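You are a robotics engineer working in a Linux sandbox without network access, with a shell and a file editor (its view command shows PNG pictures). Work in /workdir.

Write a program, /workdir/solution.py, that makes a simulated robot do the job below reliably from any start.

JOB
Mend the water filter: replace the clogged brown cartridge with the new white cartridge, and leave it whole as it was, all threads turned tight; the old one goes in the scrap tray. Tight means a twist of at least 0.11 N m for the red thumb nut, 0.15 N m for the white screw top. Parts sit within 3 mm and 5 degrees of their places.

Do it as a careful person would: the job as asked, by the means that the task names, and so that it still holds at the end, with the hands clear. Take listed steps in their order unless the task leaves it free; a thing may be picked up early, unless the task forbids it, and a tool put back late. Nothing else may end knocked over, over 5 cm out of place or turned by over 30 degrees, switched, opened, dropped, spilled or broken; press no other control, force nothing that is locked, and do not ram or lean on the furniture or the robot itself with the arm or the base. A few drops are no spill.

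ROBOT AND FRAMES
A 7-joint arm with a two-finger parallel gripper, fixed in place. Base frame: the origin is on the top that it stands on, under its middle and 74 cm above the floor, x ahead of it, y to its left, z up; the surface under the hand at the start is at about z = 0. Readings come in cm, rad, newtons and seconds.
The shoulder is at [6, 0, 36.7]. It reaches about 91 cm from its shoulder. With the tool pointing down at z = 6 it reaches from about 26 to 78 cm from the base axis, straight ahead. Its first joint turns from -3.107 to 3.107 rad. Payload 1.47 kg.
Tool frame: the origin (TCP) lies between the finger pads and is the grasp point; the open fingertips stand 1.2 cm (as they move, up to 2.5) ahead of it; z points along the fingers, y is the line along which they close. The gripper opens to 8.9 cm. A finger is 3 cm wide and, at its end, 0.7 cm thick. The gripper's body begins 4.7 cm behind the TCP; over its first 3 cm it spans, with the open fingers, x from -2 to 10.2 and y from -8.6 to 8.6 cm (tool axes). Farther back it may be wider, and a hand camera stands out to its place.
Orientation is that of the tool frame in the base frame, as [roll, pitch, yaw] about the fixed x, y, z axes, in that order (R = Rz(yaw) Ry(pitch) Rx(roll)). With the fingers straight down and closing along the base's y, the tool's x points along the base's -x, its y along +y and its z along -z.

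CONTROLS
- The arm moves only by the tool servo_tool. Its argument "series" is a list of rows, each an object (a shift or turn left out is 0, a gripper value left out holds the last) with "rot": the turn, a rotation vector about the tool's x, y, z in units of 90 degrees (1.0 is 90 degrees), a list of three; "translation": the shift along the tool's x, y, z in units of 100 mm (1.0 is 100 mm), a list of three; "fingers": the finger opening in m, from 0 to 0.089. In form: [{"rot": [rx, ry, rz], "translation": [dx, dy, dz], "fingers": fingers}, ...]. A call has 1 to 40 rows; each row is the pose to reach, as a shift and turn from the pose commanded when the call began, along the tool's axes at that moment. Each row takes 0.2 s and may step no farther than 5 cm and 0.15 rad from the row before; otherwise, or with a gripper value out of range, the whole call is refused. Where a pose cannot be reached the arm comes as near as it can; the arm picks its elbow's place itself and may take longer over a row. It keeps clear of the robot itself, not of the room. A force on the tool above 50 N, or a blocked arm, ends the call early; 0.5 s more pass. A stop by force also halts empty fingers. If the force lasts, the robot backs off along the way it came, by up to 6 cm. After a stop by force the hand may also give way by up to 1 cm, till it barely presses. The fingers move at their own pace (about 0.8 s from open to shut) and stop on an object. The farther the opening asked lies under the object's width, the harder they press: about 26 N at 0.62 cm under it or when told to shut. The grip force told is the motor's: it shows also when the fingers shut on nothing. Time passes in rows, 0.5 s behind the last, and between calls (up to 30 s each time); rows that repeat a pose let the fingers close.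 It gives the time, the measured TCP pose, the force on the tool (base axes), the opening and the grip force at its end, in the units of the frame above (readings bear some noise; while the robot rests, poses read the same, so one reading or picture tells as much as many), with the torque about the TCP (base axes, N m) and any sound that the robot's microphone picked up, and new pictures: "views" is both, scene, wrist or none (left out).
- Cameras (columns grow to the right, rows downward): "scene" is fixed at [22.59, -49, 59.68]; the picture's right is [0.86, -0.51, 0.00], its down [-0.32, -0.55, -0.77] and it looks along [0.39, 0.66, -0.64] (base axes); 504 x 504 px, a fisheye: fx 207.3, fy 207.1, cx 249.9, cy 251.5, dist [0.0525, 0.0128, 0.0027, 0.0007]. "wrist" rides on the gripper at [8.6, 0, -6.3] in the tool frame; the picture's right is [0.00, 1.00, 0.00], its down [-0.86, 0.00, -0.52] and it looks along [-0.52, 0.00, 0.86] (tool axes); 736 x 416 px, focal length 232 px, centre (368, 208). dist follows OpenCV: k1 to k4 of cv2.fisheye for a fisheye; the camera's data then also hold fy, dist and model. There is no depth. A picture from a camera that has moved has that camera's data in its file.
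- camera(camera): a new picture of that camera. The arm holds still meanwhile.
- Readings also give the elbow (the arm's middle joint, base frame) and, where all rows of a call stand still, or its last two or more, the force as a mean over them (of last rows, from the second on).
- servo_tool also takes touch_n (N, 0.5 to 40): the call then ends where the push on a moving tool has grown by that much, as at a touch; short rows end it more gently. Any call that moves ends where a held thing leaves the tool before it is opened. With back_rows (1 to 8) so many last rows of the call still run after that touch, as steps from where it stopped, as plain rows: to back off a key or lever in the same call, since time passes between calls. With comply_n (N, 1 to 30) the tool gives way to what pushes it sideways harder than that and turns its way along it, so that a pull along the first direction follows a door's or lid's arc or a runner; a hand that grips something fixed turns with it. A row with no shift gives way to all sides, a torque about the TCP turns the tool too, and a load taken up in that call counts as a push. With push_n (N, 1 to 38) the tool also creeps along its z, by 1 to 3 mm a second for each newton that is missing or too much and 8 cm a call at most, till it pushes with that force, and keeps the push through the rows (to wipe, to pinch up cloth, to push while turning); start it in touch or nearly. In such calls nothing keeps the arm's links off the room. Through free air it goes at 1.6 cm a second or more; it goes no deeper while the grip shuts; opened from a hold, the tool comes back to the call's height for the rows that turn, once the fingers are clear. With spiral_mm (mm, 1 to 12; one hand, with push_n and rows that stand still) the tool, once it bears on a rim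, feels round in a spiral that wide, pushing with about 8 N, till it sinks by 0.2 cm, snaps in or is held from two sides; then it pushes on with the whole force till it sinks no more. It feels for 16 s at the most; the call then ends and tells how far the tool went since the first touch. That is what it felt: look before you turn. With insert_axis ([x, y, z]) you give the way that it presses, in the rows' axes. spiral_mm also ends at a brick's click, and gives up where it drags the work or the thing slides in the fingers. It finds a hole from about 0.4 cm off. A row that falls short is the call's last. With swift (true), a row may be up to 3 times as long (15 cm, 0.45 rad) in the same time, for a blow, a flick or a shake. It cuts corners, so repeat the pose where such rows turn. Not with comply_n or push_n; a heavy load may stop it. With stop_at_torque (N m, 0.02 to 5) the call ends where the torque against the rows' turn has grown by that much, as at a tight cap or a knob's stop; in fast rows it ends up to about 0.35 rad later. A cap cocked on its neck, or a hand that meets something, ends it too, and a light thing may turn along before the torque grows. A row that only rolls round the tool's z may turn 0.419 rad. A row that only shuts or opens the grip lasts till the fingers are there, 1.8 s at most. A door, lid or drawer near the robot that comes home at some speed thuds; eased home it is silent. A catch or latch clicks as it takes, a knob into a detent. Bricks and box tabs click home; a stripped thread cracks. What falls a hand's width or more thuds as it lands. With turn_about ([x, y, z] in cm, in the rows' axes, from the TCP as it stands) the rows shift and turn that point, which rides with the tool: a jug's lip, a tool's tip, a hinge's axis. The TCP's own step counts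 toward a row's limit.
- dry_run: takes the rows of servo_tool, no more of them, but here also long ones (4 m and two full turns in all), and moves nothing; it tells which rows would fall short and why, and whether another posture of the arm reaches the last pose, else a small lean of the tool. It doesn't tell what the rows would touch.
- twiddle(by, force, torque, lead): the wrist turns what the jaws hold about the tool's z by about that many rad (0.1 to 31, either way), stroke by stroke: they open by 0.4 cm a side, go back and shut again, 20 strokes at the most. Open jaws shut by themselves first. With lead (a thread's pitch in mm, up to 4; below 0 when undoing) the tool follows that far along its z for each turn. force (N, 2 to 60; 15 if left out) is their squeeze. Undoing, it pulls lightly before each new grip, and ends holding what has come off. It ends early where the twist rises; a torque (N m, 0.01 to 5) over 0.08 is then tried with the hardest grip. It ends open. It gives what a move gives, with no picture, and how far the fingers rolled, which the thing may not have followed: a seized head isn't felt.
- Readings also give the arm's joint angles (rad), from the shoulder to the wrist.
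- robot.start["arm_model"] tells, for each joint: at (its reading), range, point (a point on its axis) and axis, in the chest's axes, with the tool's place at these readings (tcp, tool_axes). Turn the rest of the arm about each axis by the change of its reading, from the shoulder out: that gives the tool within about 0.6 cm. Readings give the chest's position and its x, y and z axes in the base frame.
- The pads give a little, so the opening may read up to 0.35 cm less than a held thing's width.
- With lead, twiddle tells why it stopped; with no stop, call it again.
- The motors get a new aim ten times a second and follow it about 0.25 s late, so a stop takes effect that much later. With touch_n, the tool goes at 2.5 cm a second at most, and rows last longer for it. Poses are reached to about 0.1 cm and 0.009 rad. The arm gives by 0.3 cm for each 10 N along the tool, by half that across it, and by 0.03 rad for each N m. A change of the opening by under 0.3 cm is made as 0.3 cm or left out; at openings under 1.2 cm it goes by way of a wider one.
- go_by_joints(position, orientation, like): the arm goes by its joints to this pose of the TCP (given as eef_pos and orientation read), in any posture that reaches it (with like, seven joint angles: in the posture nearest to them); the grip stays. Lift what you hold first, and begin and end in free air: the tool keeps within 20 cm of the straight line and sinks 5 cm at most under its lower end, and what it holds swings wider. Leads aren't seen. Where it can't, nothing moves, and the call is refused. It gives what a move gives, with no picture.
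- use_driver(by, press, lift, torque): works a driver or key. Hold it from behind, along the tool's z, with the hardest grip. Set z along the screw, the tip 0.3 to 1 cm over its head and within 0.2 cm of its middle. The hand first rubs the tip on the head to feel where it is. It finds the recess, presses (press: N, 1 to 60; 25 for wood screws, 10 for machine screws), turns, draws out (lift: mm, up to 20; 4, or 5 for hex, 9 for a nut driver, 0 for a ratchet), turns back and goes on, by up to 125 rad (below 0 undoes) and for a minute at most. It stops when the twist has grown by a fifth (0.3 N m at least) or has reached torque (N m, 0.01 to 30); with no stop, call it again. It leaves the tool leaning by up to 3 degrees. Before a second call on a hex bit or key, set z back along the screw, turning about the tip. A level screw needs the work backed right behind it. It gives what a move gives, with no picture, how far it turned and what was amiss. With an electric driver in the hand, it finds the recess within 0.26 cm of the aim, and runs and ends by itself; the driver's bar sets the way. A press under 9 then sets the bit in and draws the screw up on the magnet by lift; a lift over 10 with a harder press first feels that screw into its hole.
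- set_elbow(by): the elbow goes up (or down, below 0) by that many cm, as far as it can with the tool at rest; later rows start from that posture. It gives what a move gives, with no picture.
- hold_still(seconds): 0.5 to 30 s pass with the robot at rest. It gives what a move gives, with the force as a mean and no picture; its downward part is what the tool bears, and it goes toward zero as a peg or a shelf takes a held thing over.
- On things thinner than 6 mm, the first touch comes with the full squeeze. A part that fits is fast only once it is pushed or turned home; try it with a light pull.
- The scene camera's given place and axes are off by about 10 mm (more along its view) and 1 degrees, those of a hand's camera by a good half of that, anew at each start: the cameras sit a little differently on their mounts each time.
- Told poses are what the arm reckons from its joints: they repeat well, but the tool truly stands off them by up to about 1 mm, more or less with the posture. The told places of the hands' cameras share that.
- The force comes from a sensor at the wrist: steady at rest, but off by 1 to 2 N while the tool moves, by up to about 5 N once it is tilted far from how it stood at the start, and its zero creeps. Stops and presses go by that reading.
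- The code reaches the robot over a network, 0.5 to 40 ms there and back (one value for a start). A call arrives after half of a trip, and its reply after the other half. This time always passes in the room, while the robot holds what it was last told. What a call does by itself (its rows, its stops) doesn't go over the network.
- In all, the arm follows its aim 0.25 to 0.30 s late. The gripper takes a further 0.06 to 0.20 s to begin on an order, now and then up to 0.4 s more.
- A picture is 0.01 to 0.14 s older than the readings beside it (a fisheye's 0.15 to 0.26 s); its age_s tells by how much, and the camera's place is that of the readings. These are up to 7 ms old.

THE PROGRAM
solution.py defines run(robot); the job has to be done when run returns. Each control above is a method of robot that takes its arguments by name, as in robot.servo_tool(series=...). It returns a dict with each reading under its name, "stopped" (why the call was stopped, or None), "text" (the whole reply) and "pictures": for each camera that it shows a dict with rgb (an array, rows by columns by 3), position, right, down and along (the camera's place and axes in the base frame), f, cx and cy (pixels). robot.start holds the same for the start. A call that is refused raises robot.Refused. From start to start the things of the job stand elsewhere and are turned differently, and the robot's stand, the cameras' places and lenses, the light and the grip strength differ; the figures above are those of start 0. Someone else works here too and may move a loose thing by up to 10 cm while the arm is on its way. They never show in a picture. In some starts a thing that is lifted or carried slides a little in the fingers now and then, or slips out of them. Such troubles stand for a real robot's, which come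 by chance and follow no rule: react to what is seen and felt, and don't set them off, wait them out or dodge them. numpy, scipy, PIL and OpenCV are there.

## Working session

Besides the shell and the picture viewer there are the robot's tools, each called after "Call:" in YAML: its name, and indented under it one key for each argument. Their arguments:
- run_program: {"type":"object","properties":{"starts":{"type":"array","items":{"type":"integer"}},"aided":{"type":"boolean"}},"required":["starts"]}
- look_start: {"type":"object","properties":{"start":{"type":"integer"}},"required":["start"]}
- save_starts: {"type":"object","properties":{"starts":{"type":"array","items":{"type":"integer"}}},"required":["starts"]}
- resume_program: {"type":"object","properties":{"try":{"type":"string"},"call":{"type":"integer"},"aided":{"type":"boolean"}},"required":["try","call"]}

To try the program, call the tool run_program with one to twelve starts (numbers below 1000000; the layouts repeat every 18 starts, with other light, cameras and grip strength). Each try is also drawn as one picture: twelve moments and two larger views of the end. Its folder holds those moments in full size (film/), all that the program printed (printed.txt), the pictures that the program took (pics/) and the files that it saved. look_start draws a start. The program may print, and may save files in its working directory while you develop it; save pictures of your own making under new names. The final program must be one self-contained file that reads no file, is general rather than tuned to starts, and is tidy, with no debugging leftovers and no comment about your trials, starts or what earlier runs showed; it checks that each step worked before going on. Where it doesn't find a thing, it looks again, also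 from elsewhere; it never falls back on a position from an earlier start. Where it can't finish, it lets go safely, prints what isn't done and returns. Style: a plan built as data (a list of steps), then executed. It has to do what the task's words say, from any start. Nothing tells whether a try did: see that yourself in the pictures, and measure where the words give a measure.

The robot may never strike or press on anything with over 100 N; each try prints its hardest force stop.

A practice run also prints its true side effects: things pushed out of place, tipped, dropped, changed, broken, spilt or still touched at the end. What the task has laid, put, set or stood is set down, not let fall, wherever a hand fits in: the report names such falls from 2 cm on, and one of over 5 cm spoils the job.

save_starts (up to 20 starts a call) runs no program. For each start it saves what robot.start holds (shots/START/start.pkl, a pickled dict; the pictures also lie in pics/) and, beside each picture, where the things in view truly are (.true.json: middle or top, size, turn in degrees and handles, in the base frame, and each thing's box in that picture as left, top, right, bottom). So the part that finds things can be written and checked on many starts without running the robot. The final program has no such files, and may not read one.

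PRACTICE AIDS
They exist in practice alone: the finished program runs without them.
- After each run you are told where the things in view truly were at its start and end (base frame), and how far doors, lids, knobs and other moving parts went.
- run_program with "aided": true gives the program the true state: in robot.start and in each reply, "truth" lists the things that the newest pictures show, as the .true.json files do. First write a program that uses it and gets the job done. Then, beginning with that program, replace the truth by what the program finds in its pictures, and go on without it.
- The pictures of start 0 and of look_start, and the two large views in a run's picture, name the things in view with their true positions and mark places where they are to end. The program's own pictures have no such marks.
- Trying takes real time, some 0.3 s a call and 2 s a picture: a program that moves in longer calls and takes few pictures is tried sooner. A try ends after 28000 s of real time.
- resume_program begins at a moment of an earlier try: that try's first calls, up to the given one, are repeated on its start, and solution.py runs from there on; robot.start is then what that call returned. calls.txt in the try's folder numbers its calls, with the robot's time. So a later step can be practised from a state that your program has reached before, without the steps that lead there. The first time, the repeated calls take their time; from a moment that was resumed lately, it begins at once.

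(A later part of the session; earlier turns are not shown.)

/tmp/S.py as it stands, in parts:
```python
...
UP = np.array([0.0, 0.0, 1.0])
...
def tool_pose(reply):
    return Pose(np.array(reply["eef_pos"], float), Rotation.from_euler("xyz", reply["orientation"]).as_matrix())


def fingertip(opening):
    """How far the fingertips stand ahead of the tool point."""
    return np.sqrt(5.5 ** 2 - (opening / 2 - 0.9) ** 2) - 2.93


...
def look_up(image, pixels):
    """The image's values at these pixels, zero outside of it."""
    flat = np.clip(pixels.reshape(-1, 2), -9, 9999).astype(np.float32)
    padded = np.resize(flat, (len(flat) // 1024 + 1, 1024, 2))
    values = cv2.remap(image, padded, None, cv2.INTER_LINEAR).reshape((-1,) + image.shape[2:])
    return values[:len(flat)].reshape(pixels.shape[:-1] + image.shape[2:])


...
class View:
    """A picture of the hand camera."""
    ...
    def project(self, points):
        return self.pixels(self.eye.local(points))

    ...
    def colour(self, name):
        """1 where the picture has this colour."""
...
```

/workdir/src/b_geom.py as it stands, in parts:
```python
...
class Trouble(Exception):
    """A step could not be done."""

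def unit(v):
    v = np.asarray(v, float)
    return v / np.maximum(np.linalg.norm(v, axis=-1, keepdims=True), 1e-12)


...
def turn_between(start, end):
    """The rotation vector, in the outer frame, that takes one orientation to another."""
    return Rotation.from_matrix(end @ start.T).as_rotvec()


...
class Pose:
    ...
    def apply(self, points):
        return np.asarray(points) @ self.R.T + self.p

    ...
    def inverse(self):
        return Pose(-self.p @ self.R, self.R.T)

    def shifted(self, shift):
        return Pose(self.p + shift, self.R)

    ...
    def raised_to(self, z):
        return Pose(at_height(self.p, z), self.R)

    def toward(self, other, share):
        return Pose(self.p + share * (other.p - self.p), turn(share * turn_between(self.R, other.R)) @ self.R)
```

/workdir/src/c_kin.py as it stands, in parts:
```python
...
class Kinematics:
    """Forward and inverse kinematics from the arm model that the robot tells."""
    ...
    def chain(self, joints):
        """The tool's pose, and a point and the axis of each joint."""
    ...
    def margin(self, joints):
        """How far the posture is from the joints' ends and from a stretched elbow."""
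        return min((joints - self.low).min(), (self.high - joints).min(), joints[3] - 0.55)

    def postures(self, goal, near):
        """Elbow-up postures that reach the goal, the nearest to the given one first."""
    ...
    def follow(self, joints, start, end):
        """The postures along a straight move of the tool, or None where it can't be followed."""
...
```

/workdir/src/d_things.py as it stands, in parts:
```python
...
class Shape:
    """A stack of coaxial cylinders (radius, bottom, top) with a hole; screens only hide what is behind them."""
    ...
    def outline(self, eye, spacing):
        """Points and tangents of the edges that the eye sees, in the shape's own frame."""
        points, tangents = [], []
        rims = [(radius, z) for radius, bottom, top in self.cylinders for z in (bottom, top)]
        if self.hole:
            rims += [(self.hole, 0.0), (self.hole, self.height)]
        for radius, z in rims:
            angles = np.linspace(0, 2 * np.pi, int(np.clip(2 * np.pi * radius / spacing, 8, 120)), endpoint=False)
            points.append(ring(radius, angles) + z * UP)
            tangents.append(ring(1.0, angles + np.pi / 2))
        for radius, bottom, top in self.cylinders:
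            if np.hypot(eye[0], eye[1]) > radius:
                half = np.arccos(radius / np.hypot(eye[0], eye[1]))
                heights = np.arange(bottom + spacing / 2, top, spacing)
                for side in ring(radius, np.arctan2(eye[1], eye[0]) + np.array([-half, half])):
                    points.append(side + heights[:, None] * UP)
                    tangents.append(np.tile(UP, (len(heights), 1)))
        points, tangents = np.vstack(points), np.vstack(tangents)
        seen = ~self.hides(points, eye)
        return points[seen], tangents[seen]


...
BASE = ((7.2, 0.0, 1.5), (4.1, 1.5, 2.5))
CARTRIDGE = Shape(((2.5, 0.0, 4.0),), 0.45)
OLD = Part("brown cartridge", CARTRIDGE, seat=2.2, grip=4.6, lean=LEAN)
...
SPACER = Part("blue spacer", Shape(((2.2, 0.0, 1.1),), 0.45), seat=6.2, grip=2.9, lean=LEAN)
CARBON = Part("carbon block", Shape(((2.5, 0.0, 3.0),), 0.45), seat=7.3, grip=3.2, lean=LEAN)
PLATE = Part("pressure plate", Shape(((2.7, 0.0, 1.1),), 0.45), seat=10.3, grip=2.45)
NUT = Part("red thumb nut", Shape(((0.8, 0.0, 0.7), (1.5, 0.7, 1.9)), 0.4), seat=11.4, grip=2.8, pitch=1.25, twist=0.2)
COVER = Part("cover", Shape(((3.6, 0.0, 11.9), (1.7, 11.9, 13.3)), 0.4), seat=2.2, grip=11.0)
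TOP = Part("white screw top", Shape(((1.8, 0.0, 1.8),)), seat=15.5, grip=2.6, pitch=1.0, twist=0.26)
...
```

View /workdir/v/a.png

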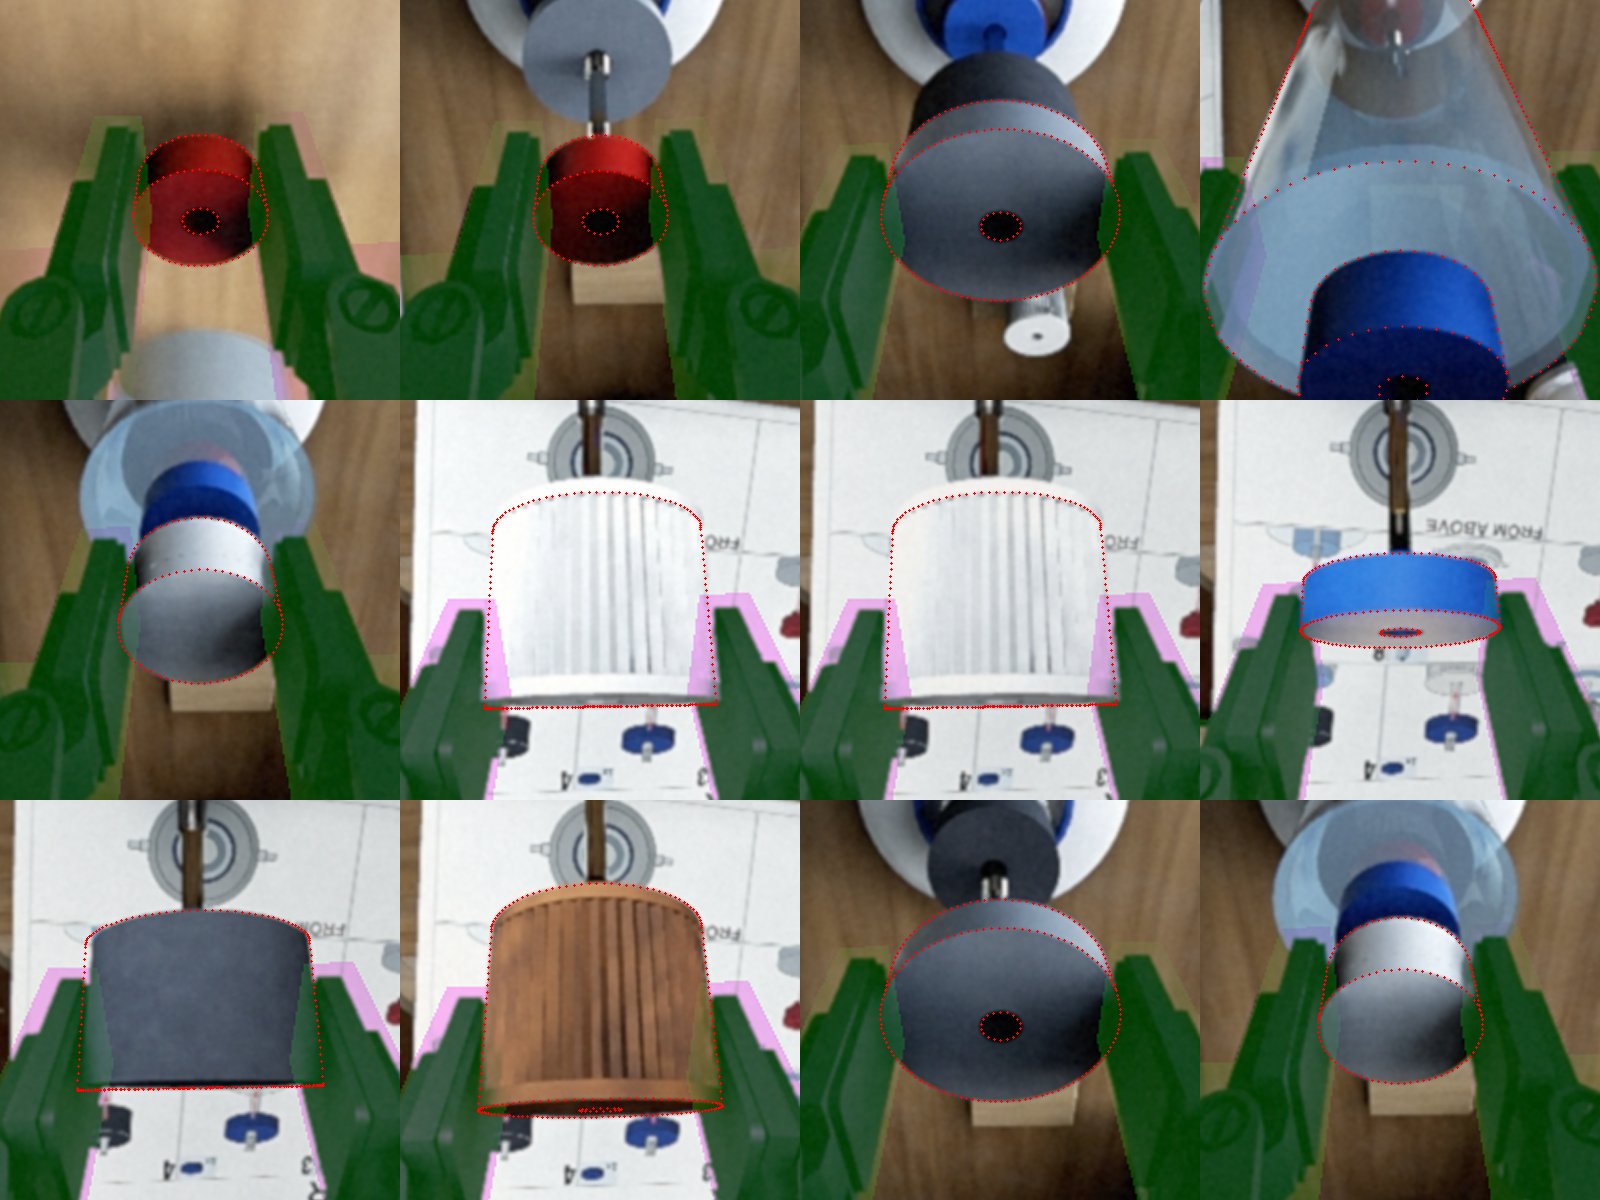

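```bash
cd /workdir && python3 - <<'E'
s=open('src/d_things.py').read()
s=s.replace("CARTRIDGE = Shape(((2.5, 0.0, 4.0),), 0.45)","CARTRIDGE = Shape(((2.5, 0.0, 0.3), (2.42, 0.3, 3.7), (2.5, 3.7, 4.0)), 0.45)")
s=s.replace('''        rims = [(radius, z) for radius, bottom, top in self.cylinders for z in (bottom, top)]
''','''        rims = [(radius, z) for radius, bottom, top in self.cylinders for z in (bottom, top)]
        rims = [(radius, z) for radius, z in rims
                if not any(z == other_z and 0 < other - radius < 0.15 for other, other_z in rims)]
''')
open('src/d_things.py','w').write(s)
s=open('src/b_geom.py').read()
s=s.replace('''def unit(v)''','''class Slipped(Trouble):
    """The held part has left the fingers."""


def unit(v)''',1)
open('src/b_geom.py','w').write(s)
s=open('src/c_kin.py').read()
s=s.replace('''"""How far the posture is from the joints' ends and from a stretched elbow."""''','''"""How far the posture is from the joints' ends, a stretched elbow and an upper arm that leans far back."""''')
s=s.replace("joints[3] - 0.55)","joints[3] - 0.55, joints[1] + 0.8)")
open('src/c_kin.py','w').write(s)
E
cat > src/f_table.py <<'E'


# ---------------------------------------------------------------- the table and what stands on it

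class Table:
    """A map of the table in 1 cm cells, from the places where the pictures show bare wood."""

    CORNER = np.array([-60.0, -95.0, 0.0])
    SIZE = (155, 191, 45)
    TALLEST = 28

    def __init__(self, views):
        self.views = views
        self.open_parts = [view.open_part(0.4) for view in views]
        self.cells = np.moveaxis(np.indices(self.SIZE[:2] + (1,))[..., 0], 0, -1) + self.CORNER
        self.bare = self.count("wood", [0])[..., 0] > min(1.5, len(views) / 2)
        self.room = None

    def count(self, colour, heights):
        """In how many pictures each cell, at each of these heights, is in line with this colour (None: any)."""
        points = self.cells[:, :, None] + np.multiply.outer(heights, UP)
        return sum(look_up(open_part if colour is None else open_part * view.colour(colour), view.project(points))
                   for view, open_part in zip(self.views, self.open_parts))

    def share(self, colour, height):
        return self.count(colour, [height])[..., 0] / np.maximum(self.count(None, [height])[..., 0], 1)

    def distances(self, place):
        return np.linalg.norm(self.cells[..., :2] - place[:2], axis=-1)

    @staticmethod
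    def round_mean(layer, inner, outer):
        distance = np.hypot(*np.mgrid[-12:13, -12:13])
        kernel = ((distance >= inner) & (distance <= outer)).astype(np.float32)
        return cv2.filter2D(layer.astype(np.float32), -1, kernel / kernel.sum(), borderType=cv2.BORDER_CONSTANT)

    def peaks(self, score, least, apart, most=4):
        """The places of a score's highest peaks."""
        score, places = score.copy(), []
        while score.max() > least and len(places) < most:
            near = self.distances(self.cells.reshape(-1, 3)[score.argmax()]) < apart
            crest = near & (score > 0.85 * score.max())
            places.append(np.average(self.cells[crest], axis=0, weights=score[crest]))
            score[near] = 0
        return places

    def island(self, colour, height, face, around):
        """How much each place looks like a face (inner and outer radius) of this colour with bare table around."""
        return self.round_mean(self.share(colour, height), *face) * self.round_mean(self.bare, *around) ** 2 \
            * (1.15 - self.round_mean(self.bare, 0, face[1]))

    def carve(self, known):
        """Works out how far each place is from what stands on the table, apart from the known cells."""
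        unseen = self.count("wood", np.arange(0, self.TALLEST, 2)) < 0.7
        solid = np.zeros(self.SIZE, bool)
        solid[..., :self.TALLEST] = np.repeat(np.logical_and.accumulate(unseen, axis=-1), 2, axis=-1)
        solid[known] = False
        self.room = ndimage.distance_transform_edt(~solid).astype(np.float32)

    def room_at(self, points):
        return ndimage.map_coordinates(self.room, (points - self.CORNER).T, order=1, mode="nearest") - 0.5


def hand_balls(opening):
    """Balls (x, y, z, radius) in the tool's frame that fill the hand."""
    half, tip = opening / 2, fingertip(opening)
    finger = np.array([[-0.9, half + 0.4, tip - 0.6, 0.6], [0.9, half + 0.4, tip - 0.6, 0.6],
                       [0, half + 0.3, tip - 2.3, 1.4], [0, half + 1.2, tip - 4.8, 1.8],
                       [0, half + 2.1, -6.0, 2.0], [0, 2.5, -8.5, 3.3], [8.9, 0.9, -7.3, 2.2]])
    body = [[5.5, 0, -9.5, 2.8], [0, 0, -12, 5.5], [0, 0, -18, 5.0], [0, 0, -24, 5.5], [7.6, 0, -24.7, 6.0]]
    return np.vstack([finger, finger * [1, -1, 1, 1], body])


class Scene:
    """Where things are, and how much room the hand has among them."""

    STAND_MIDDLE, STAND_HALF = np.array([0.0, 4.8, 0.0]), np.array([13.3, 17.2, 8.6])
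    COLUMN = (6.0, 0.0, 6.5, 44.0)

    def __init__(self):
        self.table = self.filter = self.tray = None
        self.stack = [OLD, SPACER, CARBON, PLATE, NUT, COVER, TOP]
        self.loose = {}

    def middle(self, part):
        return self.loose[part].apply(part.shape.height / 2 * UP)

    def off_stand(self, points):
        return np.linalg.norm(np.maximum(np.abs(points - self.STAND_MIDDLE) - self.STAND_HALF, 0), axis=-1)

    def posts(self, ignore=()):
        """The known things as upright cylinders (x, y, radius, height)."""
        posts = [self.COLUMN]
        if self.filter is not None:
            posts.append((*self.filter[:2], 9.6, 1.6))
            if "rod" not in ignore:
                posts.append((*self.filter[:2], 3.9, 17.4))
        if self.tray is not None and "tray" not in ignore:
            posts.append((*self.tray[:2], 8.6, 3.0))
        for part, pose in self.loose.items():
            if part not in ignore:
                hull, middle = pose.apply(part.shape.hull()), self.middle(part)
                posts.append((*middle[:2], np.linalg.norm((hull - middle)[:, :2], axis=1).max(), hull[:, 2].max()))
        return np.array(posts)

    def chart(self, views):
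        """Maps the table anew; the stand and the known things are left to their own shapes."""
        table = Table(views)
        known = self.off_stand(table.cells) < 5
        for x, y, radius, _ in self.posts():
            known |= table.distances(np.array([x, y])) < radius + 1.5
        table.carve(known)
        self.table = table

    def room(self, centres, radii, posts):
        """The least gap between these balls and the things around."""
        aside = np.linalg.norm(centres[:, None, :2] - posts[:, :2], axis=-1) - posts[:, 2]
        off_posts = np.hypot(np.maximum(aside, 0), np.maximum(centres[:, 2:] - posts[:, 3], 0)).min(1)
        off_rest = centres[:, 2] - Table.TALLEST if self.table is None else self.table.room_at(centres)
        return (np.min([off_posts, off_rest, self.off_stand(centres)], axis=0) - radii).min()
E
cat > src/g_arm.py <<'E'


# ---------------------------------------------------------------- moving

class Arm:
    """The robot's controls, with the commanded pose kept track of and each move checked."""

    def __init__(self, robot):
        self.robot, self.reply = robot, robot.start
        self.aim = self.pose
        self.holding = False

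    @property
    def pose(self):
        return tool_pose(self.reply)

    @property
    def joints(self):
        return np.array(self.reply["joint angles"], float)

    @property
    def opening(self):
        return self.reply["gripper_width"]

    @property
    def gripping(self):
        return self.reply["gripper_force"] > 4

    def call(self, control, **arguments):
        """Uses a control and tells why it stopped, if it did."""
        try:
            self.reply = getattr(self.robot, control)(**arguments)
        except self.robot.Refused as refusal:
            raise Trouble(f"{control} was refused: {refusal}") from None
        if self.holding and not self.gripping:
            self.holding, self.aim = False, self.pose
            raise Slipped("the part slipped out of the fingers")
        return self.reply["stopped"]

    def arrive(self, goal, stopped):
        self.aim = goal
        if stopped or np.linalg.norm(self.pose.p - goal.p) > 0.7 \
                or np.linalg.norm(turn_between(self.pose.R, goal.R)) > 0.05:
            self.aim = self.pose
            raise Trouble(f"the arm fell short ({stopped or 'out of reach'})")

    def slide(self, goal, step=3.0, touch=None):
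        """Moves the tool in a straight line; tells whether a touch of so many newtons ended the move."""
        start = self.aim
        move = start.inverse() @ goal
        rotvec, length = Rotation.from_matrix(move.R).as_rotvec(), np.linalg.norm(move.p)
        count = int(np.ceil(max(length / step, np.linalg.norm(rotvec) / 0.12, 1)))
        if count > 40:
            return self.slide(start.toward(goal, 0.5), step, touch) or self.slide(goal, step, touch)
        rows = [{"translation": (share * move.p / 10).tolist(), "rot": (share * rotvec / (np.pi / 2)).tolist()}
                for share in np.arange(1, count + 1) / count]
        stopped = self.call("servo_tool", series=rows, **({"touch_n": touch} if touch else {}))
        if stopped and touch:
            self.aim = start.toward(goal, (self.pose.p - start.p) @ (goal.p - start.p) / max(length ** 2, 1e-6))
            return True
        self.arrive(goal, stopped)
        return False

    def lift(self, by, step=3.0):
        self.slide(self.aim.shifted(by * UP), step)

    def swing(self, goal, joints):
        """Goes by the joints to a posture."""
        stopped = self.call("go_by_joints", position=goal.p.tolist(), like=joints.tolist(),
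                            orientation=Rotation.from_matrix(goal.R).as_euler("xyz").tolist())
        self.arrive(goal, stopped)

    def open(self, opening):
        self.holding = False
        self.call("servo_tool", series=[{"fingers": min(opening, 8.9) / 100}])

    def grip(self, width):
        """Shuts the fingers on a thing of this width; tells whether they met it."""
        self.call("servo_tool", series=[{"fingers": (width - 0.55) / 100}])
        self.holding = self.gripping and -0.4 < self.opening - width < 0.3
        return self.holding

    def twiddle(self, turns, part, torque):
        """Turns a part on its thread; gives the reply's words."""
        self.holding = False
        self.call("twiddle", by=2 * np.pi * turns, force=15 if turns > 0 else 30, torque=torque,
                  lead=float(np.copysign(part.pitch, turns)))
        self.aim = self.pose
        return self.reply["stopped"] or ""

    def look(self, camera):
        self.call("servo_tool", series=[{}], views="wrist")
        return View(self.reply, camera)


class Pilot:
    """Chooses poses and postures with room around them, and ways between them."""

    CEILING = 46

    def __init__(self, arm, scene):
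        self.arm, self.scene = arm, scene
        self.kinematics = Kinematics(arm.robot.start)
        self.load = np.zeros((0, 3))

    def room(self, tool, opening, posts, forearm=()):
        balls = np.vstack([hand_balls(opening), np.pad(self.load, ((0, 0), (0, 1)))])
        centres = tool.apply(balls[:, :3])
        if (centres[:, 2] - balls[:, 3]).min() < -0.1:
            return -1.0
        return self.scene.room(np.vstack([centres, *forearm]), np.r_[balls[:, 3], [7.0] * len(forearm)], posts)

    def room_along(self, path, opening, posts):
        rooms = []
        for joints in path:
            tool, points, axes = self.kinematics.chain(joints)
            rooms.append(self.room(tool, opening, posts, [points[4] - back * axes[4] for back in (8, 16)]))
        return min(rooms)

    def rank(self, options, opening, ignore):
        """The options (cost, pose to work at, pose to come from) that the arm can take, with their postures."""
        posts, now, ranked = self.scene.posts(ignore), self.arm.joints, []
        for cost, work, hover in sorted(options, key=lambda option: option[0]):
            if len(ranked) >= 16:
                break
            if min(self.room(work.toward(hover, share), opening, posts) for share in (0, 0.5, 1)) < 0.5:
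                continue
            for joints in self.kinematics.postures(hover, now)[:3]:
                path = self.kinematics.follow(joints, hover, work)
                room = self.room_along(path, opening, posts) if path else 0
                if room >= 0.5:
                    margin = min(self.kinematics.margin(posture) for posture in path)
                    wrist = min(abs(posture[5]) for posture in path)
                    strain = 0.12 * np.abs(joints - now).sum() + abs(joints[2]) + 0.5 * max(4 - room, 0) \
                        + 5 * max(0.5 - margin, 0) + 5 * max(0.45 - wrist, 0)
                    ranked.append((cost + strain, work, hover, joints))
        return sorted(ranked, key=lambda entry: entry[0])

    def way(self, hover, joints):
        """The least raised postures here and over the goal between which the joints can swing, or None."""
        arm, kinematics, posts = self.arm, self.kinematics, self.scene.posts()
        least = min(1.5, self.room_along([arm.joints, joints], arm.opening, posts) - 0.2)
        for height in np.arange(min(arm.aim.p[2], hover.p[2]), self.CEILING, 3):
            up, over = (pose.raised_to(max(pose.p[2], height)) for pose in (arm.aim, hover))
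            rising, sinking = kinematics.follow(arm.joints, arm.aim, up), kinematics.follow(joints, hover, over)
            if rising is None or sinking is None:
                return None
            change = sinking[-1] - rising[-1]
            path = [rising[-1] + share * change for share in np.linspace(0, 1, int(np.abs(change).sum() / 0.12) + 2)]
            lowest = min(kinematics.chain(posture)[0].p[2] for posture in path)
            if lowest > min(arm.aim.p[2], hover.p[2]) - 1.5 and self.room_along(path, arm.opening, posts) >= least \
                    and self.room_along(rising + sinking, arm.opening, posts) >= min(least, 0.5):
                legs = int(np.abs(change[:6]).max() / 1.2) + 1
                stops = [rising[-1] + change * k / legs for k in range(1, legs)]
                return up, [(kinematics.chain(stop)[0], stop) for stop in stops] + [(over, sinking[-1])]
        return None

    def approach(self, options, ignore=(), opening=None):
        """Takes the tool to the best option's pose to come from, and gives its pose to work at."""
        arm = self.arm
        for _, work, hover, joints in self.rank(options, opening or arm.opening, ignore)[:6]:
            way = self.way(hover, joints)
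            if way is None:
                continue
            up, stops = way
            try:
                if up.p[2] > arm.aim.p[2] + 0.1:
                    arm.slide(up)
                for pose, posture in stops:
                    arm.swing(pose, posture)
                if arm.aim.p[2] > hover.p[2] + 0.1:
                    arm.slide(hover)
            except Slipped:
                raise
            except Trouble:
                continue
            return work
        return None

    def visit(self, poses):
        """Takes the tool to the best of these poses; tells whether it got there."""
        return self.approach([(0.0, pose, pose) for pose in poses]) is not None
E
```

```text
(no output)
```

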